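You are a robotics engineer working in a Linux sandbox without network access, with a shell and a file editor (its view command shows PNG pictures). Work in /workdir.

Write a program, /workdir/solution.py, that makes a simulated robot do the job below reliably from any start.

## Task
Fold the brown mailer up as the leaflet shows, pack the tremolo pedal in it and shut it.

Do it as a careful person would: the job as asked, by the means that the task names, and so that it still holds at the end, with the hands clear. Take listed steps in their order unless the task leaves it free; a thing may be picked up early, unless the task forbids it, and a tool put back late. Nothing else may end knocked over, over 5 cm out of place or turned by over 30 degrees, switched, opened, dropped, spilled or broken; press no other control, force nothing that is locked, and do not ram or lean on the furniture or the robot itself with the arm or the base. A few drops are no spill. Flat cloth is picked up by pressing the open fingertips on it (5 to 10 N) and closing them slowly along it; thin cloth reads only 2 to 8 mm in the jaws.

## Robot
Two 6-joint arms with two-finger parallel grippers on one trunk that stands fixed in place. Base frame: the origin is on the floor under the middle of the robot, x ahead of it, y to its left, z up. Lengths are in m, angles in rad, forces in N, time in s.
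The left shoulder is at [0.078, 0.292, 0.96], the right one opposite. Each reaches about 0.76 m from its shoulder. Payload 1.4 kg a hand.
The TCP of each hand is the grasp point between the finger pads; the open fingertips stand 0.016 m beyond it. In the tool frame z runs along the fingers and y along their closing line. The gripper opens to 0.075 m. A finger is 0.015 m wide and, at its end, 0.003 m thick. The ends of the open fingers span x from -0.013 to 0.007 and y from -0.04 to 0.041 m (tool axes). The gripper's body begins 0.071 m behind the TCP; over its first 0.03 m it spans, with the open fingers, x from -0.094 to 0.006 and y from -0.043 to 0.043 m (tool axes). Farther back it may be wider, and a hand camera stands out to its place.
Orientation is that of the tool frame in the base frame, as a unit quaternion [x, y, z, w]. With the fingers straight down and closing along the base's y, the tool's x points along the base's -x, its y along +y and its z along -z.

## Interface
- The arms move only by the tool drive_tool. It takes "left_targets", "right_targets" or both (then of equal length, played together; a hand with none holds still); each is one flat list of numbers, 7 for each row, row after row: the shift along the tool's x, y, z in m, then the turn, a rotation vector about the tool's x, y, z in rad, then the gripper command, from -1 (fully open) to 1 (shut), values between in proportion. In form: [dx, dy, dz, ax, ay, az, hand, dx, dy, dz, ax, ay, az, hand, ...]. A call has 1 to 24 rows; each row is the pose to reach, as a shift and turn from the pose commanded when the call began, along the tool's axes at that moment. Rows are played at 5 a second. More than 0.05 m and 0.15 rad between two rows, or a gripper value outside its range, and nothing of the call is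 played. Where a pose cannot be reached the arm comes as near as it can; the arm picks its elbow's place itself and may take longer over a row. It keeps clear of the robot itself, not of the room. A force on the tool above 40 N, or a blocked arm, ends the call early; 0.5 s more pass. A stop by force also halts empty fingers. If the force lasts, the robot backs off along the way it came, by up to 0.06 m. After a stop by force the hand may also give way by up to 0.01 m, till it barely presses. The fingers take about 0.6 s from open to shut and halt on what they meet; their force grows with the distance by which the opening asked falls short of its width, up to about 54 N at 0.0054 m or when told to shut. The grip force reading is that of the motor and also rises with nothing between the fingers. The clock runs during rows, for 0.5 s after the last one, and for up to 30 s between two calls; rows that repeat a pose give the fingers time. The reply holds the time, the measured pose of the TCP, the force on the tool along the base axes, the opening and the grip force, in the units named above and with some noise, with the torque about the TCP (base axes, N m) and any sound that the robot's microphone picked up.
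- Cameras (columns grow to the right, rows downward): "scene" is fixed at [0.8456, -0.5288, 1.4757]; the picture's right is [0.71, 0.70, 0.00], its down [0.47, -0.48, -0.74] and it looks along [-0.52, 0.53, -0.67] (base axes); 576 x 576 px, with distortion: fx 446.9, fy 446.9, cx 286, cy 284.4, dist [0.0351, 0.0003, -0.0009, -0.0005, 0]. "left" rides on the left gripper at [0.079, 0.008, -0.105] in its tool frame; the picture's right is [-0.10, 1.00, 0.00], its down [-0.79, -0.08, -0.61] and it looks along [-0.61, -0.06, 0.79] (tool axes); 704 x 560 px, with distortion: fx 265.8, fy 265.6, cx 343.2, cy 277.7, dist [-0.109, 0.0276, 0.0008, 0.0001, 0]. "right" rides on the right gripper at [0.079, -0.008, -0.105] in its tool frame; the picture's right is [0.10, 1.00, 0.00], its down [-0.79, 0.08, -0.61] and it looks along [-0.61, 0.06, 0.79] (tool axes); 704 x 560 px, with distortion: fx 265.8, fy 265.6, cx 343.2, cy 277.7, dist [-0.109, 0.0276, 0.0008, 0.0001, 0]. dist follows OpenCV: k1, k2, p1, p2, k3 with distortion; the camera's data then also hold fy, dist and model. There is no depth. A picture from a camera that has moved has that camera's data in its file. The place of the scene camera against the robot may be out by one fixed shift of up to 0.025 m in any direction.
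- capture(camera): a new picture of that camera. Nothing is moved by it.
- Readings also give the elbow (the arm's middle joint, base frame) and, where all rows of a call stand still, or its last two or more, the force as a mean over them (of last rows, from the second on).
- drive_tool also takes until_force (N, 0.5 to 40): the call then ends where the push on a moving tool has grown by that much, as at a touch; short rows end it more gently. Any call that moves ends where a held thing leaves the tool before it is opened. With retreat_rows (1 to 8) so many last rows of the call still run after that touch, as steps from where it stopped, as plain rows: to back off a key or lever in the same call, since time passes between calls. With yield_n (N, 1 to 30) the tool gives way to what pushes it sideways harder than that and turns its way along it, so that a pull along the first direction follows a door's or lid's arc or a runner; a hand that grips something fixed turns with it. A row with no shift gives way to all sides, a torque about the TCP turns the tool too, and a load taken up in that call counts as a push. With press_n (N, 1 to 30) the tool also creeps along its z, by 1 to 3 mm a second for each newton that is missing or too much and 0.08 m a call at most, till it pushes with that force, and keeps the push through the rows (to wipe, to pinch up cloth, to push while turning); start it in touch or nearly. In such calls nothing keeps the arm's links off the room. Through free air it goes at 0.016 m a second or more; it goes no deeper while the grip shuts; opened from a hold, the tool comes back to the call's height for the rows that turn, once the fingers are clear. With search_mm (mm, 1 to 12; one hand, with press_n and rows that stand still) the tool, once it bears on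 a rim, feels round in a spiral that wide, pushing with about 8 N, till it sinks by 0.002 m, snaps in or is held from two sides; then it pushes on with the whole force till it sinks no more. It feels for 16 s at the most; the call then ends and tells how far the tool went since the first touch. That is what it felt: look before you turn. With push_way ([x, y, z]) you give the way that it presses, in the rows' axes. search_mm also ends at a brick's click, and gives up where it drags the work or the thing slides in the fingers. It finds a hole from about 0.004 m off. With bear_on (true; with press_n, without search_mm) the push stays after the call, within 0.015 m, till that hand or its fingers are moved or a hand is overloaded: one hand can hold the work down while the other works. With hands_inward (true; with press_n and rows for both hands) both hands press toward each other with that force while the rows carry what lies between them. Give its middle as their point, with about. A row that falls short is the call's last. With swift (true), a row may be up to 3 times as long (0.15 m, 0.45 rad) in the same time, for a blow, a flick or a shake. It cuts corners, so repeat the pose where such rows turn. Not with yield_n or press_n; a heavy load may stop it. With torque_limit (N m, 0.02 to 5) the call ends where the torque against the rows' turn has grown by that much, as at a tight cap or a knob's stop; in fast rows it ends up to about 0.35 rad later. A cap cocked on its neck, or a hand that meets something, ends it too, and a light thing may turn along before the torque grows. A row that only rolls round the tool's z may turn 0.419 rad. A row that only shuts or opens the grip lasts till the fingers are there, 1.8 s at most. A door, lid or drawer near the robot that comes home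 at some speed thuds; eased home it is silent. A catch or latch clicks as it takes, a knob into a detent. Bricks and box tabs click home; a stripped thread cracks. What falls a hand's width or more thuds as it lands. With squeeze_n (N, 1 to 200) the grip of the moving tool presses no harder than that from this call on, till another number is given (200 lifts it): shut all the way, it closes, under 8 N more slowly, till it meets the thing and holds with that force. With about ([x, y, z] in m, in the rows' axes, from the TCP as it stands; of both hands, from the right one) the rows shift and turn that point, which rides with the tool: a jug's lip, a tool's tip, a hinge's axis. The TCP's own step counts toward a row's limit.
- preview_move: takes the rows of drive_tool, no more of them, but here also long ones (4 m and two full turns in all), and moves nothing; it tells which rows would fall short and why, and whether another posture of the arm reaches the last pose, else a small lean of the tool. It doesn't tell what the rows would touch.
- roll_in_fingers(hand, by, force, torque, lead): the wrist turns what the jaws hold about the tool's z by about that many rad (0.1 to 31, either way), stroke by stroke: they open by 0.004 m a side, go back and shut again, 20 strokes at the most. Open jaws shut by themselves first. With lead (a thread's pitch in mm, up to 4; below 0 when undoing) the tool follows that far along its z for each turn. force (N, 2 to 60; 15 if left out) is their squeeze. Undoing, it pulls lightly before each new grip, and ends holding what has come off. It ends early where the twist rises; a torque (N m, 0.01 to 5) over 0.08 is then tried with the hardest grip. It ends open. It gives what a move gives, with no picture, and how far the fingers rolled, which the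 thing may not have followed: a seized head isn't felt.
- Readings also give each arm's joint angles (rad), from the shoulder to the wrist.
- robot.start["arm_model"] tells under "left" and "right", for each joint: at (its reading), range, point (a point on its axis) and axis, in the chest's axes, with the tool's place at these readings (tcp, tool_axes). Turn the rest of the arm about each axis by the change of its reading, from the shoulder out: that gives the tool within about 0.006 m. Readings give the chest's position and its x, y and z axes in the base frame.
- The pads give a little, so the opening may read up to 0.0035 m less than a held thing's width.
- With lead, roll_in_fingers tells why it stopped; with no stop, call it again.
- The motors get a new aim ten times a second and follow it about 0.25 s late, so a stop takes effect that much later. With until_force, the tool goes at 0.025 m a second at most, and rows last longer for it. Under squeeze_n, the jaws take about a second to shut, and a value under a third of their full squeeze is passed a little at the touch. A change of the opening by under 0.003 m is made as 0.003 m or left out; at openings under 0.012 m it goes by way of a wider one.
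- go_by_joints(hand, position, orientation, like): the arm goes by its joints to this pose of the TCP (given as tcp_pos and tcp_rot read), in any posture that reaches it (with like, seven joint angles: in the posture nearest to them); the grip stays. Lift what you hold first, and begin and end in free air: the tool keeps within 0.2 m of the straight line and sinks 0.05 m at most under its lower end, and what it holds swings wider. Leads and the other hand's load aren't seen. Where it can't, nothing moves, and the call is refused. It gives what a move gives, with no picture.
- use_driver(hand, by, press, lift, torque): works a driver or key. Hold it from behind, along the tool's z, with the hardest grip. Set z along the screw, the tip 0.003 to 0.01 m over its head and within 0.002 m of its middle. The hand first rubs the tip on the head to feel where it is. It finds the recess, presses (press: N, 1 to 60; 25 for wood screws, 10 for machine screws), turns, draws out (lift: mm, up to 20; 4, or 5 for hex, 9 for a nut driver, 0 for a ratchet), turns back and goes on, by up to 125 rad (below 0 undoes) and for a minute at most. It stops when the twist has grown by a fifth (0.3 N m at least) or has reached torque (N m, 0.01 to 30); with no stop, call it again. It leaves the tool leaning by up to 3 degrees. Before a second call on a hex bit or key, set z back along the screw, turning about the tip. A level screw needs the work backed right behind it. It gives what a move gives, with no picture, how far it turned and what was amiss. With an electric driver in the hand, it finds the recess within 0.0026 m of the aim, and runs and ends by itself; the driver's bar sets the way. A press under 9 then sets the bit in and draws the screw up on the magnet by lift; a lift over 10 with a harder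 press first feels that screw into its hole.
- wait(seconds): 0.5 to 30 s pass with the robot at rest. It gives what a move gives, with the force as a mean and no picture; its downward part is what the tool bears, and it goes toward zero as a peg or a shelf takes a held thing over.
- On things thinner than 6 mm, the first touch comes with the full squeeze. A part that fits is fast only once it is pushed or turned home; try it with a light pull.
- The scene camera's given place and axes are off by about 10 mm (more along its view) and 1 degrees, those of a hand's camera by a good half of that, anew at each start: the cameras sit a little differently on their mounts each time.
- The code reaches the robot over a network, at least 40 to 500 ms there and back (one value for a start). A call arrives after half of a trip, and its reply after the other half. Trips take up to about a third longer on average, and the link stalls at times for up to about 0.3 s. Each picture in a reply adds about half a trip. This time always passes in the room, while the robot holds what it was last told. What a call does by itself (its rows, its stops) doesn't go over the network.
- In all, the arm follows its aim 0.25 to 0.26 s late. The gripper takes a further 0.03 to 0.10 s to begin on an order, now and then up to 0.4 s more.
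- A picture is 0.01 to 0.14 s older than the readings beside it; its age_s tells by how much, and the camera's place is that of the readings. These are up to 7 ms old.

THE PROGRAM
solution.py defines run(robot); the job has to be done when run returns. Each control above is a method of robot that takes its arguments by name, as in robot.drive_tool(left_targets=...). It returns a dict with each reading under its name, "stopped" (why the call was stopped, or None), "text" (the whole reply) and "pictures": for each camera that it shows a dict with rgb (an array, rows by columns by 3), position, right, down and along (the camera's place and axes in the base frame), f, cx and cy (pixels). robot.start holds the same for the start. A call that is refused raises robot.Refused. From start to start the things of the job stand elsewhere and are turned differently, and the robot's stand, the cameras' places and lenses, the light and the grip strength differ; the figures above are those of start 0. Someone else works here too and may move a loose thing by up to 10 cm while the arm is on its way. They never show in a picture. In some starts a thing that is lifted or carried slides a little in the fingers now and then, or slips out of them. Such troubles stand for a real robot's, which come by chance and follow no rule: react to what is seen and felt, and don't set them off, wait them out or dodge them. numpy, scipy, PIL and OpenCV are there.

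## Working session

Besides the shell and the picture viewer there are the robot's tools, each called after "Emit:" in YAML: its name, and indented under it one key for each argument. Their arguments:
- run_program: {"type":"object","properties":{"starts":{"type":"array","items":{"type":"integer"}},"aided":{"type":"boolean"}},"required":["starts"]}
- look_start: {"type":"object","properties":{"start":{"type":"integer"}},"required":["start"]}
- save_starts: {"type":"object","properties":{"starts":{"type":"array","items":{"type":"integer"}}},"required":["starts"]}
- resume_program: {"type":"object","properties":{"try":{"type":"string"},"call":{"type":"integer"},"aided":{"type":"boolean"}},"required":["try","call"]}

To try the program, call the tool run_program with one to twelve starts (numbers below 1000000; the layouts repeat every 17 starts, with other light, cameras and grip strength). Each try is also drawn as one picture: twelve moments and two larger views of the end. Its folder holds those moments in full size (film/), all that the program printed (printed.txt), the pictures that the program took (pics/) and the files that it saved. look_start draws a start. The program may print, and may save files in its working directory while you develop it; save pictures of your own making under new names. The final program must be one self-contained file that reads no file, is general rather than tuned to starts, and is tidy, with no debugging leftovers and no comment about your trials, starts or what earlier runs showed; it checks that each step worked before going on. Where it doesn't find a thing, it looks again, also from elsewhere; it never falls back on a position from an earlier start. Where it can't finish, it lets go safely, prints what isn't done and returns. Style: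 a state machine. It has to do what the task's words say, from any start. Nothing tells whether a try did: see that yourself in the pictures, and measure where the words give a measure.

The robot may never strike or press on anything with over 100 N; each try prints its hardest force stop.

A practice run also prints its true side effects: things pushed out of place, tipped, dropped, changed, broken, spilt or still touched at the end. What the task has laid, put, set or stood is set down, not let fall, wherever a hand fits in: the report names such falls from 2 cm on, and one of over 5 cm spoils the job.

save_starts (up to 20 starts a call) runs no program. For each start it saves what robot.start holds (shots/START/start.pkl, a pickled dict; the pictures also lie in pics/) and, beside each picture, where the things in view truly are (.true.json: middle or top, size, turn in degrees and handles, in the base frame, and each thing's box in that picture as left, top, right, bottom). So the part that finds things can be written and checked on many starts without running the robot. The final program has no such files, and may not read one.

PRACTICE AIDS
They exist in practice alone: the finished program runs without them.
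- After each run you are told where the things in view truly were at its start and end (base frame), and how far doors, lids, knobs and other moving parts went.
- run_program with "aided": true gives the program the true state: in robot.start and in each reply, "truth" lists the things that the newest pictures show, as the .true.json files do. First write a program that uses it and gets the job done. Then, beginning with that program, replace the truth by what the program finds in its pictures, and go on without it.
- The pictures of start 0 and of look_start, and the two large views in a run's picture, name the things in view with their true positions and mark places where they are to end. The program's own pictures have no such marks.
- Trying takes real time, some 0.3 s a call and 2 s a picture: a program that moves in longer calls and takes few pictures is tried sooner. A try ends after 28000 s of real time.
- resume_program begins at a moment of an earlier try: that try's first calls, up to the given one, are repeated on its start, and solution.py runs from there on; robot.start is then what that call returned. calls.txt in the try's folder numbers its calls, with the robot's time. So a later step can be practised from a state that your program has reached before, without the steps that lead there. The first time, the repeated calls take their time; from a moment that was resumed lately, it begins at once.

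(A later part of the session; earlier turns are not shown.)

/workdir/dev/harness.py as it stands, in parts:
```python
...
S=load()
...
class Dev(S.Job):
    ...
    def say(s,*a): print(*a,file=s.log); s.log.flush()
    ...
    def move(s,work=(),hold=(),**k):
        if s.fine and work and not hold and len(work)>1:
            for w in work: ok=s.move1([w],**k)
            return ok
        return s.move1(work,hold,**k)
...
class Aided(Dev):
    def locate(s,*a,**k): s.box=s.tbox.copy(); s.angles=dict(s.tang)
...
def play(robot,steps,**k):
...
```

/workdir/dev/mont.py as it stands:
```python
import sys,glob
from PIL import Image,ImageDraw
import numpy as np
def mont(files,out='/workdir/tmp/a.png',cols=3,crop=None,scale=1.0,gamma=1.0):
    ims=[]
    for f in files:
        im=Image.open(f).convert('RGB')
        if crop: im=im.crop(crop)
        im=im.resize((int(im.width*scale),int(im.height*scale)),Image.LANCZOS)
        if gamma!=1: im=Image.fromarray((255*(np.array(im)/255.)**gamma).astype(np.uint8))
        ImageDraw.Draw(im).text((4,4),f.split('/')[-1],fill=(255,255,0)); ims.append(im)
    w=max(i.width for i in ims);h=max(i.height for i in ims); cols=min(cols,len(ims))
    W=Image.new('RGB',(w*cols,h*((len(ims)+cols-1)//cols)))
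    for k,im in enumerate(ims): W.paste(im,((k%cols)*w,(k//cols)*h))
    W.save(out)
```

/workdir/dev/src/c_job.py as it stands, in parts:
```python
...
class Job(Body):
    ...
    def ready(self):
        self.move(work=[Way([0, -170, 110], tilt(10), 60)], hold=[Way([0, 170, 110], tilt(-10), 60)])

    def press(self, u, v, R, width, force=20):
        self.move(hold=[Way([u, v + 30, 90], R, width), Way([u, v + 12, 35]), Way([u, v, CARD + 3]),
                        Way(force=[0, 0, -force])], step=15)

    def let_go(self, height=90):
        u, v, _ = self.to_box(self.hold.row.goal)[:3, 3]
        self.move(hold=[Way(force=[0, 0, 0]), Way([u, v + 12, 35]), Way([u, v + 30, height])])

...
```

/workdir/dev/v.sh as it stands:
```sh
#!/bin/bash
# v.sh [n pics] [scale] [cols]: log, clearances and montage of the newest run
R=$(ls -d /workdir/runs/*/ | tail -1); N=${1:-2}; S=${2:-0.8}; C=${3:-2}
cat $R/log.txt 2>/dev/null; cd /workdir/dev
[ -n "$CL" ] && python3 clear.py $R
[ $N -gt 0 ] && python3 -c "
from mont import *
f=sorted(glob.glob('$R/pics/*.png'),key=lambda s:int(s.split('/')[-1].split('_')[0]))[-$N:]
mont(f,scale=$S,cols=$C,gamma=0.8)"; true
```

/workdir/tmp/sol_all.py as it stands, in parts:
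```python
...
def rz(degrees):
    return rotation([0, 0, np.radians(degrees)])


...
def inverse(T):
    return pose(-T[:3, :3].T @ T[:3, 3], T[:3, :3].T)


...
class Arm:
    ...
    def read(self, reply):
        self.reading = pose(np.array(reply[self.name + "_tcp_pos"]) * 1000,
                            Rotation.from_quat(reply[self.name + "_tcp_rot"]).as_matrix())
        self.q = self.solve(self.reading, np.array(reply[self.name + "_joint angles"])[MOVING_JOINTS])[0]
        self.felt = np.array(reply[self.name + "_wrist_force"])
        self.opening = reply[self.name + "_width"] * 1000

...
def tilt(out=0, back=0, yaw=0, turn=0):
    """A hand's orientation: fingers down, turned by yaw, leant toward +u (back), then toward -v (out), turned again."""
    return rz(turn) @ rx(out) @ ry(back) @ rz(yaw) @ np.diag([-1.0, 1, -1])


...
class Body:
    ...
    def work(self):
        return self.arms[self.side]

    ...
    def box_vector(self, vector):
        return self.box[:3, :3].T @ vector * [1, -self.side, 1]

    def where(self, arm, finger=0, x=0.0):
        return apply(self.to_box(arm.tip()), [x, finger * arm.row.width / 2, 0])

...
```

Emit:
run_program:
  starts: [15]
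  aided: true

```text
start 15: the program ran to its end; ended at 111 s after 66 calls; force stops 0; side effects: none; picture: runs/035_start15/film.png
truly, at the start (base frame, m): brown mailer middle [0.38, 0.055, 0.741], turned -80.0 degrees; tremolo pedal middle [0.605, -0.161, 0.756], turned 73.0 degrees; brown mailer inside top [0.384, 0.055, 0.743], turned -80.0 degrees; brown mailer left front ear middle [0.29, 0.141, 0.741], turned to -0.0 degrees (shut 90.0, open 0.0); brown mailer left outer wall middle [0.361, 0.166, 0.741], turned to -0.0 degrees (shut 90.0, open 0.0); brown mailer front wall middle [0.306, 0.042, 0.741], turned to 0.0 degrees (shut 90.0, open 0.0); brown mailer right front ear middle [0.324, -0.056, 0.741], turned to -0.0 degrees (shut 90.0, open 0.0); brown mailer left wall top middle [0.355, 0.198, 0.741], turned to -0.0 degrees (shut 90.0, open 0.0); brown mailer right inner wall middle [0.41, -0.119, 0.741], turned to -0.0 degrees (shut 90.0, open 0.0); brown mailer right wall top middle [0.404, -0.088, 0.741], turned to -0.0 degrees (shut 90.0, open 0.0); brown mailer right outer wall middle [0.399, -0.056, 0.741], turned to -0.0 degrees (shut 90.0, open 0.0); brown mailer left inner wall middle [0.35, 0.229, 0.741], turned to -0.0 degrees (shut 90.0, open 0.0); brown mailer left back ear middle [0.436, 0.166, 0.741], turned to 0.0 degrees (shut 90.0, open 0.0); brown mailer back wall middle [0.454, 0.068, 0.741], turned to -0.0 degrees (shut 90.0, open 0.0); brown mailer right back ear middle [0.469, -0.031, 0.741], turned to 0.0 degrees (shut 90.0, open 0.0); brown mailer left lid wing middle [0.511, 0.172, 0.741], turned to 0.0 degrees (shut 90.0, open 0.0)
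truly, at the end (base frame, m): brown mailer middle [0.384, 0.054, 0.742], turned -82.0 degrees; tremolo pedal middle [0.605, -0.161, 0.756], turned 73.0 degrees; brown mailer inside top [0.388, 0.055, 0.743], turned -82.0 degrees; brown mailer left outer wall middle [0.368, 0.166, 0.742], turned to 0.2 degrees (shut 90.0, open 0.0); brown mailer left wall top middle [0.364, 0.198, 0.742], turned to -0.0 degrees (shut 90.0, open 0.0); brown mailer left back ear middle [0.443, 0.164, 0.742], turned to 0.1 degrees (shut 90.0, open 0.0); brown mailer right front ear middle [0.325, -0.055, 0.742], turned to 0.1 degrees (shut 90.0, open 0.0); brown mailer left front ear middle [0.297, 0.143, 0.742], turned to 0.0 degrees (shut 90.0, open 0.0); brown mailer left inner wall middle [0.36, 0.229, 0.742], turned to -0.0 degrees (shut 90.0, open 0.0); brown mailer front wall middle [0.31, 0.044, 0.742], turned to 0.8 degrees (shut 90.0, open 0.0); brown mailer back wall middle [0.459, 0.065, 0.742], turned to 0.0 degrees (shut 90.0, open 0.0); brown mailer right outer wall middle [0.4, -0.057, 0.742], turned to 0.2 degrees (shut 90.0, open 0.0); brown mailer right wall top middle [0.404, -0.089, 0.742], turned to -0.0 degrees (shut 90.0, open 0.0); brown mailer left lid wing middle [0.519, 0.167, 0.742], turned to 0.4 degrees (shut 90.0, open 0.0); brown mailer right inner wall middle [0.408, -0.12, 0.742], turned to -0.0 degrees (shut 90.0, open 0.0); brown mailer lid middle [0.532, 0.075, 0.742], turned to -0.0 degrees (shut 90.0, open 0.0)
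truly, parts that move: brown mailer left front ear turns from 90 (shut) to 0 (open) degrees: -0 at the start, -0 to -0 on the way, 0 at the end; brown mailer left outer wall turns from 90 (shut) to 0 (open) degrees: -0 at the start, -0 to 0.2 on the way, 0.2 at the end; brown mailer front wall turns from 90 (shut) to 0 (open) degrees: 0 at the start, 0 to 0.8 on the way, 0.8 at the end; brown mailer right front ear turns from 90 (shut) to 0 (open) degrees: -0 at the start, -0 to 0.1 on the way, 0.1 at the end; brown mailer left wall top turns from 90 (shut) to 0 (open) degrees: -0 at the start, -0 to -0 on the way, -0 at the end; brown mailer right inner wall turns from 90 (shut) to 0 (open) degrees: -0 at the start, -0 to -0 on the way, -0 at the end; brown mailer right wall top turns from 90 (shut) to 0 (open) degrees: -0 at the start, -0 to -0 on the way, -0 at the end; brown mailer right outer wall turns from 90 (shut) to 0 (open) degrees: -0 at the start, -0 to 0.2 on the way, 0.2 at the end
```

```bash
cd /workdir; CL=1 dev/v.sh 2 0.9
```

```text
1 ready: R[-1,-170,111] F[-1,0,0] w60 L[-1,171,109] F[1,0,0] w59 
== ready call 2 t=4 
4 press: R[-30,66,-6] F[-2,5,24] w0 
5 get_under: L[135,-124,29] F[-3,-2,0] w40 
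6 get_under: L[135,-124,6] F[0,0,1] w40 
7 get_under: L[134,-123,-2] F[0,-1,8] w40 
8 get_under: L[135,-121,-1] F[-3,-4,7] w40 
9 get_under: L[144,-112,-1] F[-4,-2,3] w40 box[2,-1,-2,0,0] 
10 get_under: L[144,-112,-1] F[-2,-2,0] w40 box[2,-1,-2,0,0] 
11 get_under: L[144,-112,-1] F[-2,-2,2] w40 box[2,-1,-2,0,0] 
12 get_under: L[153,-103,16] F[-1,-1,0] w40 box[3,-2,-2,0,0] 
13 get_under: L[151,-99,24] F[1,0,0] w40 box[3,-2,-2,0,0] 
14 get_under: L[145,-106,19] F[2,0,-1] w40 box[3,-2,-2,0,0] 
15 get_under: L[144,-109,22] F[0,0,1] w40 box[3,-2,-2,0,0] 
16 raise_back: L[141,-98,10] F[-1,0,0] w40 box[3,-2,-2,0,0] 
17 raise_back: L[137,-55,11] F[-1,0,1] w40 box[3,-2,-2,0,0] 
18 raise_back: L[134,-55,25] F[0,0,-1] w40 box[3,-2,-2,0,0] 
19 raise_back: L[124,-56,45] F[1,0,-1] w40 box[3,-2,-2,0,0] 
20 raise_back: L[107,-55,62] F[0,0,0] w40 box[3,-2,-2,0,0] 
21 raise_back: L[87,-54,78] F[1,0,-1] w40 box[3,-2,-2,0,0] 
22 raise_back: L[63,-56,84] F[1,0,0] w40 box[3,-2,-2,0,0] 
23 raise_back: L[39,-57,86] F[1,-1,-1] w40 box[3,-2,-2,0,0] 
24 raise_back: L[16,-58,83] F[-1,0,-1] w40 box[3,-2,-2,0,0] 
25 raise_back: L[-5,-59,75] F[1,-1,-1] w40 box[3,-2,-2,0,0] 
26 raise_back: L[-23,-60,61] F[0,-1,1] w40 box[3,-2,-2,0,0] 
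28 raise_back: L[9,-59,81] F[0,1,-1] w40 box[3,-1,-2,0,0] 
29 raise_back: L[43,-59,90] F[-1,1,1] w40 box[3,-1,-2,0,0] 
30 raise_back: L[81,-58,84] F[-1,0,1] w40 box[3,-1,-2,0,0] 
31 raise_back: L[92,-160,88] F[-1,1,-1] w40 box[3,-1,-2,0,0] 
32 raise_back: L[1,-171,111] F[0,0,-1] w40 box[3,-1,-2,0,0] 
33 let_go: R[-20,90,90] F[0,-1,-2] w0 box[3,-1,-2,0,1] 
== raise_back call 34 t=58 
36 ready: R[0,-169,111] F[-1,1,0] w60 L[1,171,111] F[-1,0,0] w60 box[3,-1,-2,0,1] 
38 press: L[13,52,2] F[-1,2,25] w0 box[3,-1,-2,0,0] 
39 raise_fron: R[-92,-150,90] F[1,1,1] w60 box[3,-1,-2,0,0] 
40 get_under: R[-109,-50,31] F[0,-1,0] w40 box[3,-1,-2,0,0] 
41 get_under: R[-110,-51,9] F[0,-1,1] w40 box[3,-1,-2,0,0] 
42 get_under: R[-111,-52,-2] F[-1,1,9] w40 box[3,-1,-2,0,0] 
43 get_under: R[-102,-51,-1] F[-2,0,0] w40 box[3,-1,-2,0,0] 
44 get_under: R[-101,-51,0] F[-4,-1,2] w40 box[3,-1,-2,0,0] 
45 get_under: R[-101,-51,-1] F[-3,0,1] w40 box[3,-1,-2,0,0] 
46 get_under: R[-101,-51,-1] F[-4,0,1] w40 box[3,-1,-2,0,0] 
47 get_under: R[-82,-47,16] F[0,0,0] w40 box[4,-2,-2,0,0] 
48 get_under: R[-77,-47,25] F[0,1,0] w40 box[4,-2,-2,0,0] 
49 get_under: R[-86,-49,23] F[0,0,0] w40 box[4,-2,-2,0,0] 
50 get_under: R[-92,-50,23] F[0,0,1] w40 box[4,-2,-2,0,0] 
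51 raise_fron: R[-78,-47,39] F[1,0,-2] w40 box[4,-2,-2,0,0] 
52 raise_fron: R[-72,-50,46] F[-1,0,-1] w40 box[4,-2,-2,0,0] 
53 raise_fron: R[-65,-50,49] F[1,0,-1] w40 box[4,-2,-2,0,0] 
54 raise_fron: R[-54,-50,55] F[0,0,-1] w40 box[4,-2,-2,0,0] 
55 raise_fron: R[-43,-50,59] F[-2,-1,1] w40 box[4,-2,-2,0,0] 
56 raise_fron: R[-29,-52,56] F[0,-2,0] w40 box[4,-2,-2,0,0] 
57 raise_fron: R[-18,-54,47] F[-1,-1,1] w40 box[4,-2,-2,0,0] 
58 raise_fron: R[-13,-57,36] F[-1,0,1] w40 box[4,-2,-2,0,0] 
60 raise_fron: R[-35,-52,46] F[2,1,-1] w40 box[4,-2,-2,0,0] 
61 raise_fron: R[-51,-51,46] F[1,1,0] w40 box[4,-2,-2,0,0] 
62 raise_fron: R[-70,-51,41] F[1,2,-2] w40 box[4,-2,-2,0,0] 
63 raise_fron: R[-79,-59,99] F[0,1,-1] w40 box[4,-2,-2,0,0] 
64 let_go: L[18,78,89] F[0,-1,-1] w0 box[4,-2,-2,0,1] 
== raise_front call 65 t=111 
6 get_under l.f11 leaflet 9; l.plate leaflet 7
7 get_under l.f11 leaflet 3; l.plate leaflet 1; l.f-10~lw 2
8 get_under l.f11 leaflet 4; l.plate leaflet 2; l.f10~lw 0
9 get_under l.f11 leaflet 6; l.plate leaflet 4
10 get_under l.f11 leaflet 6; l.plate leaflet 4
11 get_under l.f11 leaflet 6; l.plate leaflet 4
12 get_under l.f11 leaflet 7; l.plate leaflet 5
16 raise_back l.f10~lw 1
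17 raise_back l.f10~L 0; l.f10~lw 2
40 get_under L.plate R.plate 13
41 get_under L.plate R.plate 17
42 get_under L.plate R.plate 18; r.f-10~F 1
43 get_under L.plate R.plate 12; r.f10~F 2
44 get_under L.plate R.plate 12; r.f10~F 2
45 get_under L.plate R.plate 12; r.f10~F 2
46 get_under L.plate R.plate 12; r.f10~F 2
47 get_under L.plate R.plate 9
48 get_under L.plate R.plate 13
```

```bash
cd /workdir; cat > solution.py <<'E'
import sys; sys.path.insert(0,'/workdir/dev')
from harness import *
Way=S.Way; tilt=S.tilt; on_wall=S.on_wall; rz=S.rz
def attempt(j,place,direction,flipped,lean,back,turn,down,push,width=40,key='front',step=4):
    j.locate(); j.verbose=False
    sign=-1 if flipped else 1
    frame=rz(direction)@np.diag([sign,1,1]); x=-6 if back>0 else 6
    def corner(inward,z,R=None,force=None):
        return Way(np.r_[place,0]+frame@[0,inward,z],R if R is None else frame@R@np.diag([1,sign,1]),width,force and frame@force,finger=-sign,x=x)
    out=[]
    def note():
        p=frame.T@(j.where(j.work,-sign,x)-np.r_[place,0]); f=frame.T@j.box_vector(j.work.felt)
        out.append('(%.1f,%.1f|%.0f,%.0f|%.1f)'%(p[1],p[2],f[1],f[2],j.tang[key]))
    j.move([corner(-6,20,tilt(lean,back,turn=turn),[0,0,0]),corner(-6,6)])
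    j.move([corner(-6,-6)],step=5,settle=1); note()
    table=j.where(j.work,-sign,x)[2]+0.6
    j.move([corner(0,table,force=[0,2,-down]),*[corner(0,table,force=[0,push,-down])]*2],step=4); note()
    j.move([corner(0,table,force=[0,push,0])],step=step); note()
    j.move([corner(0,table+4,force=[0,push,.5])],step=step); note()
    j.move([corner(0,table+8,force=[0,push,1])],step=step); note()
    j.move([corner(-6,8,force=[0,0,0])])
    j.say(dict(lean=lean,back=back,turn=turn,down=down,push=push,w=width),' '.join(out),np.round((S.inverse(j.box)@j.tbox)[:2,3],1))
def exp(j):
    j.press(10,40,tilt(-36,0,-90),54,28)
    j.move([Way([-90,-150,90],tilt(0,-14,90))])
    for v in ((14,2,14,3.5,6),(14,2,14,7,6),(8,2,14,6,6),(3,2,14,6,6),(8,2,0,6,6),(8,8,14,6,6),(8,-4,-14,6,6),(22,2,14,6,6)):
        attempt(j,[-104.5,-52],-90,True,*v,width=40 if v[0]>5 else 75)
def run(robot):
    play(robot,[exp])
E
```

```text
(no output)
```

Emit:
resume_program:
  try: "035_start15"
  call: 2
  aided: true

```text
start 15: the program ran to its end; ended at 86 s after 59 calls; force stops 0; side effects: pedal box is still touched; picture: runs/036_start15/film.png
truly, at the start (base frame, m): brown mailer middle [0.38, 0.055, 0.741], turned -80.0 degrees; tremolo pedal middle [0.605, -0.161, 0.756], turned 73.0 degrees; brown mailer inside top [0.384, 0.055, 0.743], turned -80.0 degrees; brown mailer left front ear middle [0.29, 0.141, 0.741], turned to -0.0 degrees (shut 90.0, open 0.0); brown mailer left outer wall middle [0.361, 0.166, 0.741], turned to -0.0 degrees (shut 90.0, open 0.0); brown mailer front wall middle [0.306, 0.042, 0.741], turned to 0.0 degrees (shut 90.0, open 0.0); brown mailer right front ear middle [0.324, -0.056, 0.741], turned to -0.0 degrees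 (shut 90.0, open 0.0); brown mailer left wall top middle [0.355, 0.198, 0.741], turned to -0.0 degrees (shut 90.0, open 0.0); brown mailer right inner wall middle [0.41, -0.119, 0.741], turned to -0.0 degrees (shut 90.0, open 0.0); brown mailer right wall top middle [0.404, -0.088, 0.741], turned to -0.0 degrees (shut 90.0, open 0.0); brown mailer right outer wall middle [0.399, -0.056, 0.741], turned to -0.0 degrees (shut 90.0, open 0.0); brown mailer left inner wall middle [0.35, 0.229, 0.741], turned to -0.0 degrees (shut 90.0, open 0.0); brown mailer left back ear middle [0.436, 0.166, 0.741], turned to 0.0 degrees (shut 90.0, open 0.0); brown mailer back wall middle [0.454, 0.068, 0.741], turned to -0.0 degrees (shut 90.0, open 0.0); brown mailer right back ear middle [0.469, -0.031, 0.741], turned to 0.0 degrees (shut 90.0, open 0.0); brown mailer left lid wing middle [0.511, 0.172, 0.741], turned to 0.0 degrees (shut 90.0, open 0.0)
truly, at the end (base frame, m): brown mailer middle [0.382, 0.055, 0.741], turned -80.0 degrees; tremolo pedal middle [0.605, -0.161, 0.756], turned 73.0 degrees; brown mailer inside top [0.386, 0.056, 0.743], turned -80.0 degrees; brown mailer right front ear middle [0.326, -0.057, 0.742], turned to 0.0 degrees (shut 90.0, open 0.0); brown mailer left outer wall middle [0.362, 0.166, 0.742], turned to 0.2 degrees (shut 90.0, open 0.0); brown mailer front wall middle [0.308, 0.042, 0.742], turned to -0.0 degrees (shut 90.0, open 0.0); brown mailer left back ear middle [0.437, 0.166, 0.742], turned to 0.1 degrees (shut 90.0, open 0.0); brown mailer back wall middle [0.456, 0.068, 0.742], turned to 0.1 degrees (shut 90.0, open 0.0); brown mailer left wall top middle [0.356, 0.198, 0.742], turned to -0.0 degrees (shut 90.0, open 0.0);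 brown mailer left front ear middle [0.291, 0.14, 0.742], turned to 0.0 degrees (shut 90.0, open 0.0); brown mailer right outer wall middle [0.401, -0.056, 0.742], turned to 0.0 degrees (shut 90.0, open 0.0); brown mailer left inner wall middle [0.35, 0.228, 0.742], turned to -0.0 degrees (shut 90.0, open 0.0); brown mailer right wall top middle [0.407, -0.088, 0.742], turned to -0.0 degrees (shut 90.0, open 0.0); brown mailer left lid wing middle [0.512, 0.173, 0.742], turned to 0.0 degrees (shut 90.0, open 0.0); brown mailer right inner wall middle [0.413, -0.119, 0.742], turned to -0.0 degrees (shut 90.0, open 0.0); brown mailer lid middle [0.529, 0.081, 0.742], turned to -0.0 degrees (shut 90.0, open 0.0)
truly, parts that move: brown mailer left front ear turns from 90 (shut) to 0 (open) degrees: -0 at the start, -0 to -0 on the way, 0 at the end; brown mailer left outer wall turns from 90 (shut) to 0 (open) degrees: -0 at the start, -0 to 0.2 on the way, 0.2 at the end; brown mailer front wall turns from 90 (shut) to 0 (open) degrees: 0 at the start, 0 to 6.4 on the way, -0 at the end; brown mailer right front ear turns from 90 (shut) to 0 (open) degrees: -0 at the start, -0 to -0 on the way, 0 at the end; brown mailer left wall top turns from 90 (shut) to 0 (open) degrees: -0 at the start, -0 to -0 on the way, -0 at the end; brown mailer right inner wall turns from 90 (shut) to 0 (open) degrees: -0 at the start, -0 to -0 on the way, -0 at the end; brown mailer right wall top turns from 90 (shut) to 0 (open) degrees: -0 at the start, -0 to -0 on the way, -0 at the end; brown mailer right outer wall turns from 90 (shut) to 0 (open) degrees: -0 at the start, -0 to -0 on the way, 0 at the end
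```

```bash
cd /workdir; dev/v.sh 0
```

```text
4 press: L[2,47,-2] F[-1,2,27] w53 
5 exp: R[-91,-150,90] F[2,1,0] w60 
{'lean': 14, 'back': 2, 'turn': 14, 'down': 3.5, 'push': 6, 'w': 40} (-5.3,-1.7|-1,7|0.0) (2.1,-0.5|-5,2|0.0) (2.5,-0.0|-5,-1|0.0) (2.9,3.2|-5,-1|2.8) (5.6,7.3|-3,-5|0.6) [0. 0.]
{'lean': 14, 'back': 2, 'turn': 14, 'down': 7, 'push': 6, 'w': 40} (-5.3,-1.8|-0,8|0.6) (2.2,-1.0|-5,5|0.6) (2.9,0.5|-5,-0|1.5) (3.1,3.1|-4,-3|3.6) (5.9,8.3|-2,-6|0.5) [0. 0.]
{'lean': 8, 'back': 2, 'turn': 14, 'down': 6, 'push': 6, 'w': 40} (-6.2,-1.9|-1,6|0.5) (2.6,-1.5|-6,3|0.5) (3.1,-0.9|-5,-1|0.5) (3.5,2.4|-5,-2|2.9) (3.4,5.1|-4,-3|5.6) [0. 0.]
{'lean': 3, 'back': 2, 'turn': 14, 'down': 6, 'push': 6, 'w': 75} (-12.9,3.2|-4,4|0.6) (-2.8,6.2|-7,-1|0.6) (-2.5,7.1|-6,-3|0.6) (-2.8,11.0|-3,-1|0.6) (-0.9,12.3|-3,-4|0.6) [ 1.  -0.2]
{'lean': 8, 'back': 2, 'turn': 0, 'down': 6, 'push': 6, 'w': 40} (-6.2,-2.4|-0,8|0.6) (2.6,-1.3|-5,4|0.5) (3.4,-0.6|-6,-0|0.7) (3.5,1.3|-5,-1|2.2) (3.8,5.7|-5,-2|6.4) [0. 0.]
   !! right hand out of reach, approached as far as the arm can: row 4 (row 4: the arm would meet the other arm; short by 0.012 m and 0.035 rad)
   !! right hand out of reach, approached as far as the arm can: row 2 (row 2: the arm would meet the other arm; short by 0.004 m and 0.017 rad)
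   !! right hand out of reach, approached as far as the arm can: row 1 (row 1: the arm would meet the other arm; short by 0.013 m and 0.052 rad)
   !! right hand out of reach, approached as far as the arm can: row 1 (row 1: the arm would meet the other arm; short by 0.009 m and 0.035 rad)
   !! right hand out of reach, approached as far as the arm can: row 1 (row 1: the arm would meet the other arm; short by 0.009 m and 0.035 rad)
   !! right hand out of reach, approached as far as the arm can: row 1 (row 1: the arm would meet the other arm; short by 0.01 m and 0.0 rad)
{'lean': 8, 'back': 8, 'turn': 14, 'down': 6, 'push': 6, 'w': 40} (-4.4,-2.4|-1,10|0.4) (-3.3,-2.2|-2,10|0.4) (-3.3,-2.2|-1,9|0.4) (-3.3,-2.2|-3,10|0.4) (-3.3,-2.2|-2,10|0.4) [0. 0.]
{'lean': 8, 'back': -4, 'turn': -14, 'down': 6, 'push': 6, 'w': 40} (0.6,-3.6|-4,21|0.0) (3.4,-3.1|-9,20|0.0) (3.9,-2.1|-9,16|0.0) (4.6,-1.2|-8,6|0.1) (5.3,-0.3|-5,-2|0.1) [0. 0.]
{'lean': 22, 'back': 2, 'turn': 14, 'down': 6, 'push': 6, 'w': 40} (1.8,-1.4|-6,22|-0.0) (3.9,-0.6|-11,20|-0.0) (4.6,0.4|-12,15|-0.0) (4.6,1.4|-9,11|-0.0) (14.8,5.8|-5,-2|0.0) [ 1.  -0.2]
```

```bash
cd /workdir; cat > solution.py <<'E'
import sys; sys.path.insert(0,'/workdir/dev')
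from harness import *
Way=S.Way; tilt=S.tilt; on_wall=S.on_wall; rz=S.rz
def attempt(j,place,direction,flipped,key,lean=8,turn=14,down=6,push=6,lift=8,spin=-26,lean2=10,flat=42,width=50):
    par=dict(lean=lean,turn=turn,push=push,lift=lift,spin=spin,lean2=lean2)
    j.locate(); j.verbose=False
    sign=-1 if flipped else 1
    frame=rz(direction)@np.diag([sign,1,1]); x=-6
    def corner(inward,z,R=None,force=None):
        return Way(np.r_[place,0]+frame@[0,inward,z],R if R is None else frame@R@np.diag([1,sign,1]),width,force and frame@force,finger=-sign,x=x)
    out=[]
    def note():
        p=frame.T@(j.where(j.work,-sign,x)-np.r_[place,0]); f=frame.T@j.box_vector(j.work.felt)
        out.append('(%.1f,%.1f|%.0f|%.1f)'%(p[1],p[2],f[1],j.tang[key]))
    j.move([corner(-6,20,tilt(lean,2,turn=turn),[0,0,0]),corner(-6,6)])
    j.move([corner(-6,-6)],step=5,settle=1)
    table=j.where(j.work,-sign,x)[2]+0.6; z=table+lift
    j.move([corner(0,table,force=[0,2,-down]),*[corner(0,table,force=[0,push,-down])]*2,corner(0,table,force=[0,push,0])],step=4); note()
    j.move([corner(0.5,z,force=[0,push,1])],step=4); note()
    j.move([corner(1,z,tilt(lean2,spin,turn=turn))],turn=6); note()
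    j.move([corner(1,z,tilt(28,spin,turn=0),[0,push-1,1]),corner(1,z,tilt(flat,-25,turn=-3),[0,push-2,1])],turn=6); note()
    j.move([corner(2,z,force=[0,1,1])]); note()
    j.move([corner(-12,z,force=[0,0,0])])
    j.say(*('%s=%g'%kv for kv in par.items()),' '.join(out),np.round((S.inverse(j.box)@j.tbox)[:2,3],1))
V=[{},dict(push=4.5),dict(lean=5,lean2=5),dict(turn=5),dict(lift=11),dict(lean=11,lean2=15)]
def front(j):
    j.press(14,52,tilt(-36,0,-90),54,28)
    j.move([Way([-90,-150,90],tilt(0,-14,90))])
    for v in V: attempt(j,[-104.5,-60],-90,True,'front',**v)
    j.move([Way([-90,-150,90],tilt(0,-14,90))]); j.let_go(); j.ready()
def wing(j):
    j.side=1
    j.press(85,10,tilt(-52,0,0,40),0,28)
    for v in V: attempt(j,[137.5,-116.6],-32,False,('wing',1),flat=48,**v)
def run(robot):
    play(robot,[front,wing])
E
cd dev; python3 clear.py | grep -v leaflet | head -20
```

```text
4 attempt L.f-11 R.plate 0
5 attempt L.f-11 R.plate 1
6 attempt L.f-11 R.plate 3
7 attempt L.f-11 R.plate 1
8 attempt L.f-11 R.plate 7
11 attempt r elbow 20; r.plate body 10; r.cyl body 20; r.m6 body 17
12 attempt r.plate body 17; L.plate R.plate 3; L.f-11 R.plate 1
13 attempt L.f-11 R.plate 1
14 attempt L.f-11 R.plate 3
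15 attempt L.f-11 R.plate 1
16 attempt L.f-11 R.plate 7
19 attempt r elbow 20; r.plate body 10; r.cyl body 20; r.m6 body 17
20 attempt r.plate body 18; L.f-11 R.plate 1
21 attempt L.f-11 R.plate 2
22 attempt L.plate R.m5 5; L.f-11 R.plate 5
23 attempt L.f-11 R.plate 1
24 attempt L.f-11 R.plate 7
27 attempt r elbow 20; r.plate body 10; r.cyl body 20; r.m6 body 17
28 attempt r.plate body 18; L.plate R.plate 3
29 attempt L.plate R.plate 5; L.f-11 R.plate 9
```

```bash
cd /workdir; sed -i 's/flat=42,width=50/flat=40,width=40/; s/j.press(14,52,tilt(-36,0,-90),54,28)/j.press(18,52,tilt(-36,0,-90),30,28)/; s/\[-104.5,-60\]/[-104.5,-62]/; s/lean=8,turn=14,down/lean=8,turn=8,down/; s/dict(turn=5)/dict(turn=2)/' solution.py; cd dev; python3 clear.py | grep -v leaflet | head -10
```

```text
5 attempt L.plate R.m5 18
6 attempt L.plate R.m5 13
7 attempt L.plate R.m5 16; L.plate R.plate 17
8 attempt L.plate R.plate 20
11 attempt r.plate body 13; r.m6 body 18
13 attempt L.plate R.m5 18
14 attempt L.plate R.m5 13
15 attempt L.plate R.m5 16; L.plate R.plate 17
16 attempt L.plate R.plate 20
19 attempt r.plate body 13; r.m6 body 18
```

Emit:
resume_program:
  try: "035_start15"
  call: 2
  aided: true

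```text
start 15: the program ran to its end; ended at 183 s after 104 calls; force stops 0; side effects: pedal box back is still touched; picture: runs/037_start15/film.png
truly, at the start (base frame, m): brown mailer middle [0.38, 0.055, 0.741], turned -80.0 degrees; tremolo pedal middle [0.605, -0.161, 0.756], turned 73.0 degrees; brown mailer inside top [0.384, 0.055, 0.743], turned -80.0 degrees; brown mailer left front ear middle [0.29, 0.141, 0.741], turned to -0.0 degrees (shut 90.0, open 0.0); brown mailer left outer wall middle [0.361, 0.166, 0.741], turned to -0.0 degrees (shut 90.0, open 0.0); brown mailer front wall middle [0.306, 0.042, 0.741], turned to 0.0 degrees (shut 90.0, open 0.0); brown mailer right front ear middle [0.324, -0.056, 0.741], turned to -0.0 degrees (shut 90.0, open 0.0); brown mailer left wall top middle [0.355, 0.198, 0.741], turned to -0.0 degrees (shut 90.0, open 0.0); brown mailer right inner wall middle [0.41, -0.119, 0.741], turned to -0.0 degrees (shut 90.0, open 0.0); brown mailer right wall top middle [0.404, -0.088, 0.741], turned to -0.0 degrees (shut 90.0, open 0.0); brown mailer right outer wall middle [0.399, -0.056, 0.741], turned to -0.0 degrees (shut 90.0, open 0.0); brown mailer left inner wall middle [0.35, 0.229, 0.741], turned to -0.0 degrees (shut 90.0, open 0.0); brown mailer left back ear middle [0.436, 0.166, 0.741], turned to 0.0 degrees (shut 90.0, open 0.0); brown mailer back wall middle [0.454, 0.068, 0.741], turned to -0.0 degrees (shut 90.0, open 0.0); brown mailer right back ear middle [0.469, -0.031, 0.741], turned to 0.0 degrees (shut 90.0, open 0.0); brown mailer left lid wing middle [0.511, 0.172, 0.741], turned to 0.0 degrees (shut 90.0, open 0.0)
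truly, at the end (base frame, m): brown mailer middle [0.384, 0.055, 0.742], turned -80.0 degrees; tremolo pedal middle [0.605, -0.161, 0.756], turned 73.0 degrees; brown mailer inside top [0.388, 0.056, 0.743], turned -80.0 degrees; brown mailer back wall middle [0.459, 0.068, 0.741], turned to -0.0 degrees (shut 90.0, open 0.0); brown mailer left lid wing middle [0.515, 0.172, 0.743], turned to 1.0 degrees (shut 90.0, open 0.0); brown mailer left back ear middle [0.44, 0.166, 0.742], turned to 0.2 degrees (shut 90.0, open 0.0); brown mailer right back ear middle [0.474, -0.031, 0.742], turned to 0.3 degrees (shut 90.0, open 0.0); brown mailer lid middle [0.531, 0.08, 0.742], turned to 1.0 degrees (shut 90.0, open 0.0); brown mailer right lid wing middle [0.547, -0.011, 0.742], turned to 0.1 degrees (shut 90.0, open 0.0); brown mailer right outer wall middle [0.403, -0.056, 0.742], turned to 0.1 degrees (shut 90.0, open 0.0); brown mailer left outer wall middle [0.365, 0.166, 0.742], turned to 0.1 degrees (shut 90.0, open 0.0); brown mailer left wall top middle [0.36, 0.198, 0.742], turned to -0.0 degrees (shut 90.0, open 0.0); brown mailer left inner wall middle [0.354, 0.229, 0.742], turned to -0.0 degrees (shut 90.0, open 0.0); brown mailer right wall top middle [0.408, -0.087, 0.742], turned to -0.0 degrees (shut 90.0, open 0.0); brown mailer tuck flap middle [0.6, 0.092, 0.743], turned to -0.0 degrees (shut 90.0, open 0.0); brown mailer front wall middle [0.31, 0.043, 0.742], turned to 0.6 degrees (shut 90.0, open 0.0)
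truly, parts that move: brown mailer left front ear turns from 90 (shut) to 0 (open) degrees: -0 at the start, -0 to -0 on the way, 0 at the end; brown mailer left outer wall turns from 90 (shut) to 0 (open) degrees: -0 at the start, -0 to 0.1 on the way, 0.1 at the end; brown mailer front wall turns from 90 (shut) to 0 (open) degrees: 0 at the start, 0 to 8.8 on the way, 0.6 at the end; brown mailer right front ear turns from 90 (shut) to 0 (open) degrees: -0 at the start, -0 to -0 on the way, -0 at the end; brown mailer left wall top turns from 90 (shut) to 0 (open) degrees: -0 at the start, -0 to -0 on the way, -0 at the end; brown mailer right inner wall turns from 90 (shut) to 0 (open) degrees: -0 at the start, -0 to -0 on the way, -0 at the end; brown mailer right wall top turns from 90 (shut) to 0 (open) degrees: -0 at the start, -0 to -0 on the way, -0 at the end; brown mailer right outer wall turns from 90 (shut) to 0 (open) degrees: -0 at the start, -0 to 0.1 on the way, 0.1 at the end
```

```bash
cd /workdir; dev/v.sh 0
```

```text
4 press: L[9,59,-2] F[0,2,27] w30 
5 front: R[-91,-150,90] F[2,1,0] w60 
lean=8 turn=8 push=6 lift=8 spin=-26 lean2=10 (2.7,-0.2|-6|0.5) (17.0,7.9|-0|0.6) (28.5,15.9|1|0.6) (13.1,17.2|1|0.6) (7.3,11.5|-1|0.6) [0. 0.]
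lean=8 turn=8 push=4.5 lift=8 spin=-26 lean2=10 (3.4,-0.5|-3|0.5) (3.9,6.1|-4|6.6) (21.1,14.2|1|0.3) (9.9,14.3|-0|0.3) (8.0,12.8|-0|0.3) [ 0.8 -1.2]
lean=5 turn=8 push=6 lift=8 spin=-26 lean2=5 (3.5,-1.1|-4|0.3) (3.8,5.2|-4|5.9) (29.9,14.5|1|0.4) (14.6,16.3|0|0.4) (8.9,11.1|-1|0.4) [0. 0.]
lean=8 turn=2 push=6 lift=8 spin=-26 lean2=10 (3.2,-0.9|-6|0.5) (4.1,5.5|-4|5.6) (29.7,15.3|1|0.6) (13.9,17.3|-0|0.6) (7.5,11.9|0|0.6) [ 1.  -0.2]
lean=8 turn=8 push=6 lift=11 spin=-26 lean2=10 (2.7,-0.8|-4|0.5) (3.8,8.3|-4|8.8) (29.3,19.0|0|-0.0) (14.2,20.4|1|-0.0) (8.3,15.1|0|-0.0) [0. 0.]
lean=11 turn=8 push=6 lift=8 spin=-26 lean2=15 (3.4,-0.6|-4|0.0) (15.5,7.3|1|0.7) (26.9,17.1|-1|0.7) (14.6,18.0|0|0.7) (8.9,13.1|0|0.7) [ 1.  -0.2]
lean=8 turn=8 push=6 lift=8 spin=-26 lean2=10 (-0.1,-0.3|-7|0.1) (0.5,6.2|-5|7.1) (1.9,8.1|-4|9.2) (2.7,9.9|-3|12.2) (2.3,7.2|-1|9.0) [0. 0.]
lean=8 turn=8 push=4.5 lift=8 spin=-26 lean2=10 (0.2,-0.6|-4|0.7) (0.8,6.1|-5|7.9) (1.6,7.8|-2|10.2) (2.5,7.2|-1|8.7) (2.5,6.8|-5|8.4) [0. 0.]
lean=5 turn=8 push=6 lift=8 spin=-26 lean2=5 (0.9,0.8|-6|2.4) (2.4,6.2|-5|8.4) (3.2,8.0|-4|10.5) (3.9,9.7|-2|12.1) (3.1,8.3|-1|10.4) [0.2 1. ]
lean=8 turn=2 push=6 lift=8 spin=-26 lean2=10 (3.0,-0.3|-6|0.9) (3.6,6.7|-5|8.4) (4.6,8.3|-3|10.5) (4.6,11.6|-2|14.2) (3.4,9.0|-2|9.6) [0. 0.]
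lean=8 turn=8 push=6 lift=11 spin=-26 lean2=10 (0.9,0.3|-7|1.2) (1.9,8.6|-6|10.7) (2.9,9.7|-4|12.8) (3.0,11.6|-2|14.2) (1.6,9.9|-0|12.3) [ 1.  -0.2]
lean=11 turn=8 push=6 lift=8 spin=-26 lean2=15 (1.3,0.3|-7|0.4) (2.0,6.8|-6|7.7) (3.2,8.3|-5|10.0) (3.9,8.9|-2|11.1) (2.3,8.4|0|10.7) [0. 0.]
```

```bash
cd /workdir; python3 - <<'E'
s=open('solution.py').read()
s=s.replace("V=[{},dict(push=4.5),dict(lean=5,lean2=5),dict(turn=5),dict(lift=11),dict(lean=11,lean2=15)]","V=[dict(push=10,lift=5),dict(push=10,lift=8),dict(push=7,lift=4),dict(push=13,lift=6),dict(push=10,lift=5,lean=5,lean2=5),dict(push=10,lift=5,lean2=22)]")
s=s.replace("j.press(18,52,","j.press(22,25,").replace("[-104.5,-62]","[-104.5,-32]").replace("[front,wing]","[front]").replace("turn=8,down=6","turn=5,down=6")
s=s.replace("[0,push-1,1]","[0,push*.8,1]").replace("[0,push-2,1]","[0,push*.6,1]")
open('solution.py','w').write(s)
E
cd dev; python3 clear.py | grep -v leaflet | head -8
```

```text
4 attempt L.m4 R.m5 18
5 attempt L.m4 R.m5 19
6 attempt L.m4 R.m5 17
7 attempt L.m4 R.m5 15
11 attempt r.plate body 8; r.cyl body 17; r.m6 body 15
12 attempt r.plate body 15; L.m4 R.m5 18
13 attempt L.m4 R.m5 19
14 attempt L.m4 R.m5 17
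```

Emit:
resume_program:
  try: "035_start15"
  call: 2
  aided: true

```text
start 15: the program ran to its end; ended at 87 s after 54 calls; force stops 5, the hardest at 52 N; side effects: none; picture: runs/038_start15/film.png
truly, at the start (base frame, m): brown mailer middle [0.38, 0.055, 0.741], turned -80.0 degrees; tremolo pedal middle [0.605, -0.161, 0.756], turned 73.0 degrees; brown mailer inside top [0.384, 0.055, 0.743], turned -80.0 degrees; brown mailer left front ear middle [0.29, 0.141, 0.741], turned to -0.0 degrees (shut 90.0, open 0.0); brown mailer left outer wall middle [0.361, 0.166, 0.741], turned to -0.0 degrees (shut 90.0, open 0.0); brown mailer front wall middle [0.306, 0.042, 0.741], turned to 0.0 degrees (shut 90.0, open 0.0); brown mailer right front ear middle [0.324, -0.056, 0.741], turned to -0.0 degrees (shut 90.0, open 0.0); brown mailer left wall top middle [0.355, 0.198, 0.741], turned to -0.0 degrees (shut 90.0, open 0.0); brown mailer right inner wall middle [0.41, -0.119, 0.741], turned to -0.0 degrees (shut 90.0, open 0.0); brown mailer right wall top middle [0.404, -0.088, 0.741], turned to -0.0 degrees (shut 90.0, open 0.0); brown mailer right outer wall middle [0.399, -0.056, 0.741], turned to -0.0 degrees (shut 90.0, open 0.0); brown mailer left inner wall middle [0.35, 0.229, 0.741], turned to -0.0 degrees (shut 90.0, open 0.0); brown mailer left back ear middle [0.436, 0.166, 0.741], turned to 0.0 degrees (shut 90.0, open 0.0); brown mailer back wall middle [0.454, 0.068, 0.741], turned to -0.0 degrees (shut 90.0, open 0.0); brown mailer right back ear middle [0.469, -0.031, 0.741], turned to 0.0 degrees (shut 90.0, open 0.0); brown mailer left lid wing middle [0.511, 0.172, 0.741], turned to 0.0 degrees (shut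 90.0, open 0.0)
truly, at the end (base frame, m): brown mailer middle [0.414, 0.063, 0.742], turned -77.0 degrees; tremolo pedal middle [0.605, -0.161, 0.756], turned 73.0 degrees; brown mailer inside top [0.418, 0.064, 0.743], turned -77.0 degrees; brown mailer left inner wall middle [0.374, 0.234, 0.742], turned to 0.0 degrees (shut 90.0, open 0.0); brown mailer left wall top middle [0.381, 0.204, 0.742], turned to 0.0 degrees (shut 90.0, open 0.0); brown mailer right inner wall middle [0.453, -0.109, 0.742], turned to -0.0 degrees (shut 90.0, open 0.0); brown mailer right wall top middle [0.446, -0.078, 0.742], turned to 0.0 degrees (shut 90.0, open 0.0); brown mailer left outer wall middle [0.388, 0.172, 0.742], turned to 0.0 degrees (shut 90.0, open 0.0); brown mailer right outer wall middle [0.439, -0.047, 0.742], turned to 0.0 degrees (shut 90.0, open 0.0); brown mailer left front ear middle [0.319, 0.143, 0.742], turned to 0.0 degrees (shut 90.0, open 0.0); brown mailer right front ear middle [0.364, -0.051, 0.742], turned to 0.0 degrees (shut 90.0, open 0.0); brown mailer left back ear middle [0.463, 0.177, 0.742], turned to 0.1 degrees (shut 90.0, open 0.0); brown mailer right back ear middle [0.508, -0.018, 0.742], turned to 0.0 degrees (shut 90.0, open 0.0); tremolo rate knob middle [0.597, -0.186, 0.777], turned to 140.0 degrees (shut 0.0, open 270.0); tremolo footswitch middle [0.611, -0.134, 0.778], slid to -0.0 (shut 0.0, open 0.003); brown mailer front wall middle [0.34, 0.046, 0.742], turned to -0.1 degrees (shut 90.0, open 0.0)
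truly, parts that move: brown mailer left front ear turns from 90 (shut) to 0 (open) degrees: -0 at the start, -0 to -0 on the way, 0 at the end; brown mailer left outer wall turns from 90 (shut) to 0 (open) degrees: -0 at the start, -0 to -0 on the way, 0 at the end; brown mailer front wall turns from 90 (shut) to 0 (open) degrees: 0 at the start, -0.1 to 1.2 on the way, -0.1 at the end; brown mailer right front ear turns from 90 (shut) to 0 (open) degrees: -0 at the start, -0 to -0 on the way, 0 at the end; brown mailer left wall top turns from 90 (shut) to 0 (open) degrees: -0 at the start, -0 to -0 on the way, 0 at the end; brown mailer right inner wall turns from 90 (shut) to 0 (open) degrees: -0 at the start, -0 to -0 on the way, -0 at the end; brown mailer right wall top turns from 90 (shut) to 0 (open) degrees: -0 at the start, -0 to -0 on the way, 0 at the end; brown mailer right outer wall turns from 90 (shut) to 0 (open) degrees: -0 at the start, -0 to 0.1 on the way, 0 at the end
```

```bash
cd /workdir; dev/v.sh 0
```

```text
4 press: L[13,32,-2] F[0,2,27] w30 
5 front: R[-92,-150,91] F[2,1,0] w60 
   !! right hand out of reach, approached as far as the arm can: row 4 (row 4: the arm would meet the other arm; short by 0.011 m and 0.035 rad)
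   !! right hand out of reach, approached as far as the arm can: row 1 (row 1: the arm would meet the other arm; short by 0.01 m and 0.035 rad)
   !! stopped in row 4 (right hand): the force on the tool passed its limit at 45 N (the readings are from after the stop); the commanded pose is now the measured one
lean=8 turn=5 push=6 lift=8 spin=-26 lean2=10 (-3.7,-1.8|-3|0.0) (-3.7,-1.8|-3|0.0) (-5.4,2.8|-4|0.0) (-7.4,3.7|-3|0.0) (0.8,5.1|-2|0.0) [ 0.6 -2.1]
   !! right hand out of reach, approached as far as the arm can: row 7 (row 7: the arm would meet the other arm; short by 0.004 m and 0.017 rad)
   !! right hand out of reach, approached as far as the arm can: row 1 (row 1: the arm would meet the other arm; short by 0.007 m and 0.017 rad)
   !! stopped in row 4 (right hand): the force on the tool passed its limit at 46 N (the readings are from after the stop); the commanded pose is now the measured one
lean=8 turn=5 push=4.5 lift=8 spin=-26 lean2=10 (2.1,-1.6|-4|-0.0) (2.2,-1.6|-5|-0.0) (0.3,2.6|-7|1.2) (-2.9,3.8|-2|1.2) (5.5,6.5|-2|1.1) [5.1 0.1]
   !! right hand out of reach, approached as far as the arm can: row 6 (row 6: the arm would meet the other arm; short by 0.011 m and 0.017 rad)
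   !! right hand out of reach, approached as far as the arm can: row 4 (row 4: the arm would meet the other arm; short by 0.011 m and 0.035 rad)
   !! right hand out of reach, approached as far as the arm can: row 1 (row 1: the arm would meet the other arm; short by 0.01 m and 0.035 rad)
   !! stopped in row 4 (right hand): the force on the tool passed its limit at 46 N (the readings are from after the stop); the commanded pose is now the measured one
lean=5 turn=5 push=6 lift=8 spin=-26 lean2=5 (-3.0,-2.1|-3|1.1) (-3.0,-2.1|-3|1.1) (-4.2,2.7|-3|0.0) (-8.0,3.8|-3|0.0) (0.2,5.2|-1|0.0) [ 4.9 -1. ]
   !! right hand out of reach, approached as far as the arm can: row 5 (row 5: the arm would meet the other arm; short by 0.005 m and 0.017 rad)
   !! right hand out of reach, approached as far as the arm can: row 1 (row 1: the arm would meet the other arm; short by 0.009 m and 0.035 rad)
   !! stopped in row 3 (right hand): the force on the tool passed its limit at 45 N (the readings are from after the stop); the commanded pose is now the measured one
lean=8 turn=2 push=6 lift=8 spin=-26 lean2=10 (-0.6,-1.9|-6|-0.0) (-0.6,-1.9|-7|-0.0) (-2.9,2.3|-8|-0.0) (-7.3,3.5|-2|-0.0) (-4.9,3.3|-6|-0.0) [0. 0.]
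   !! right hand out of reach, approached as far as the arm can: row 4 (row 4: the arm would meet the other arm; short by 0.008 m and 0.035 rad)
   !! right hand out of reach, approached as far as the arm can: row 1 (row 1: the arm would meet the other arm; short by 0.01 m and 0.035 rad)
   !! stopped in row 5 (right hand): the force on the tool passed its limit at 52 N (the readings are from after the stop); the commanded pose is now the measured one
lean=8 turn=5 push=6 lift=11 spin=-26 lean2=10 (-1.3,-2.2|-5|-0.0) (-1.3,-2.2|-5|-0.0) (-2.7,3.4|-4|-0.0) (-6.0,4.1|-3|-0.0) (10.0,12.4|0|-0.0) [0. 0.]
lean=11 turn=5 push=6 lift=8 spin=-26 lean2=15 (25.0,1.9|-0|-0.1) (25.8,9.8|-1|-0.1) (31.1,17.4|0|-0.1) (16.7,16.3|1|-0.1) (10.5,11.8|-0|-0.1) [24.4  4. ]
```

```bash
cd /workdir; grep -v -E "^(left|right)_(moment|width|grasp|joint|elbow|tcp_rot)|^chest|allow" runs/038_start15/texts.txt | sed -n '22,62p' | cut -c1-330; grep -rl "preview" dev/*.py | head -3
```

```text
left_tcp_pos: [0.3861, 0.0927, 0.7527]
left_wrist_force: [-0.8, 0.1, 26.0]
right_tcp_pos: [0.2887, -0.0004, 0.7591]
right_wrist_force: [-0.5, -0.6, 7.1]
8 time: 19.7
left_tcp_pos: [0.3861, 0.0928, 0.7527]
left_wrist_force: [-1.7, 1.1, 25.7]
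right_tcp_pos: [0.2912, -0.0016, 0.7594]
right_wrist_force: [-3.2, -0.4, 6.4]
right hand out of reach, approached as far as the arm can: row 4 (row 4: the arm would meet the other arm; short by 0.011 m and 0.035 rad)
9 time: 20.6
left_tcp_pos: [0.3861, 0.0928, 0.7527]
left_wrist_force: [-1.7, 1.5, 25.0]
right_tcp_pos: [0.2912, -0.0016, 0.7594]
right_wrist_force: [-2.6, 0.2, 7.0]
right hand out of reach, approached as far as the arm can: row 1 (row 1: the arm would meet the other arm; short by 0.01 m and 0.035 rad)
10 time: 22.2
left_tcp_pos: [0.3862, 0.0928, 0.7527]
left_wrist_force: [-1.8, -0.4, 25.1]
right_tcp_pos: [0.2904, -0.0087, 0.7622]
right_wrist_force: [-3.1, -5.9, 18.2]
11 time: 23.5
left_tcp_pos: [0.3937, 0.086, 0.7598]
left_wrist_force: [0.0, 1.4, 8.3]
right_tcp_pos: [0.2867, -0.011, 0.7656]
right_wrist_force: [-2.5, -1.2, 6.2]
stops so far: 1, the hardest at 45 N
stopped in row 4 (right hand): the force on the tool passed its limit at 45 N (the readings are from after the stop); the commanded pose is now the measured one
12 time: 24.4
left_tcp_pos: [0.3938, 0.0861, 0.7597]
left_wrist_force: [-0.3, 2.5, 10.3]
right_tcp_pos: [0.2944, -0.0065, 0.767]
right_wrist_force: [-2.4, -0.5, 0.7]
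stops so far: 1, the hardest at 45 N
13 time: 25.2
left_tcp_pos: [0.3939, 0.0861, 0.7597]
left_wrist_force: [-1.0, 2.1, 11.2]
right_tcp_pos: [0.2853, -0.007, 0.7668]
right_wrist_force: [2.2, 0.4, 0.6]
stops so far: 1, the hardest at 45 N
14 time: 27.0
```

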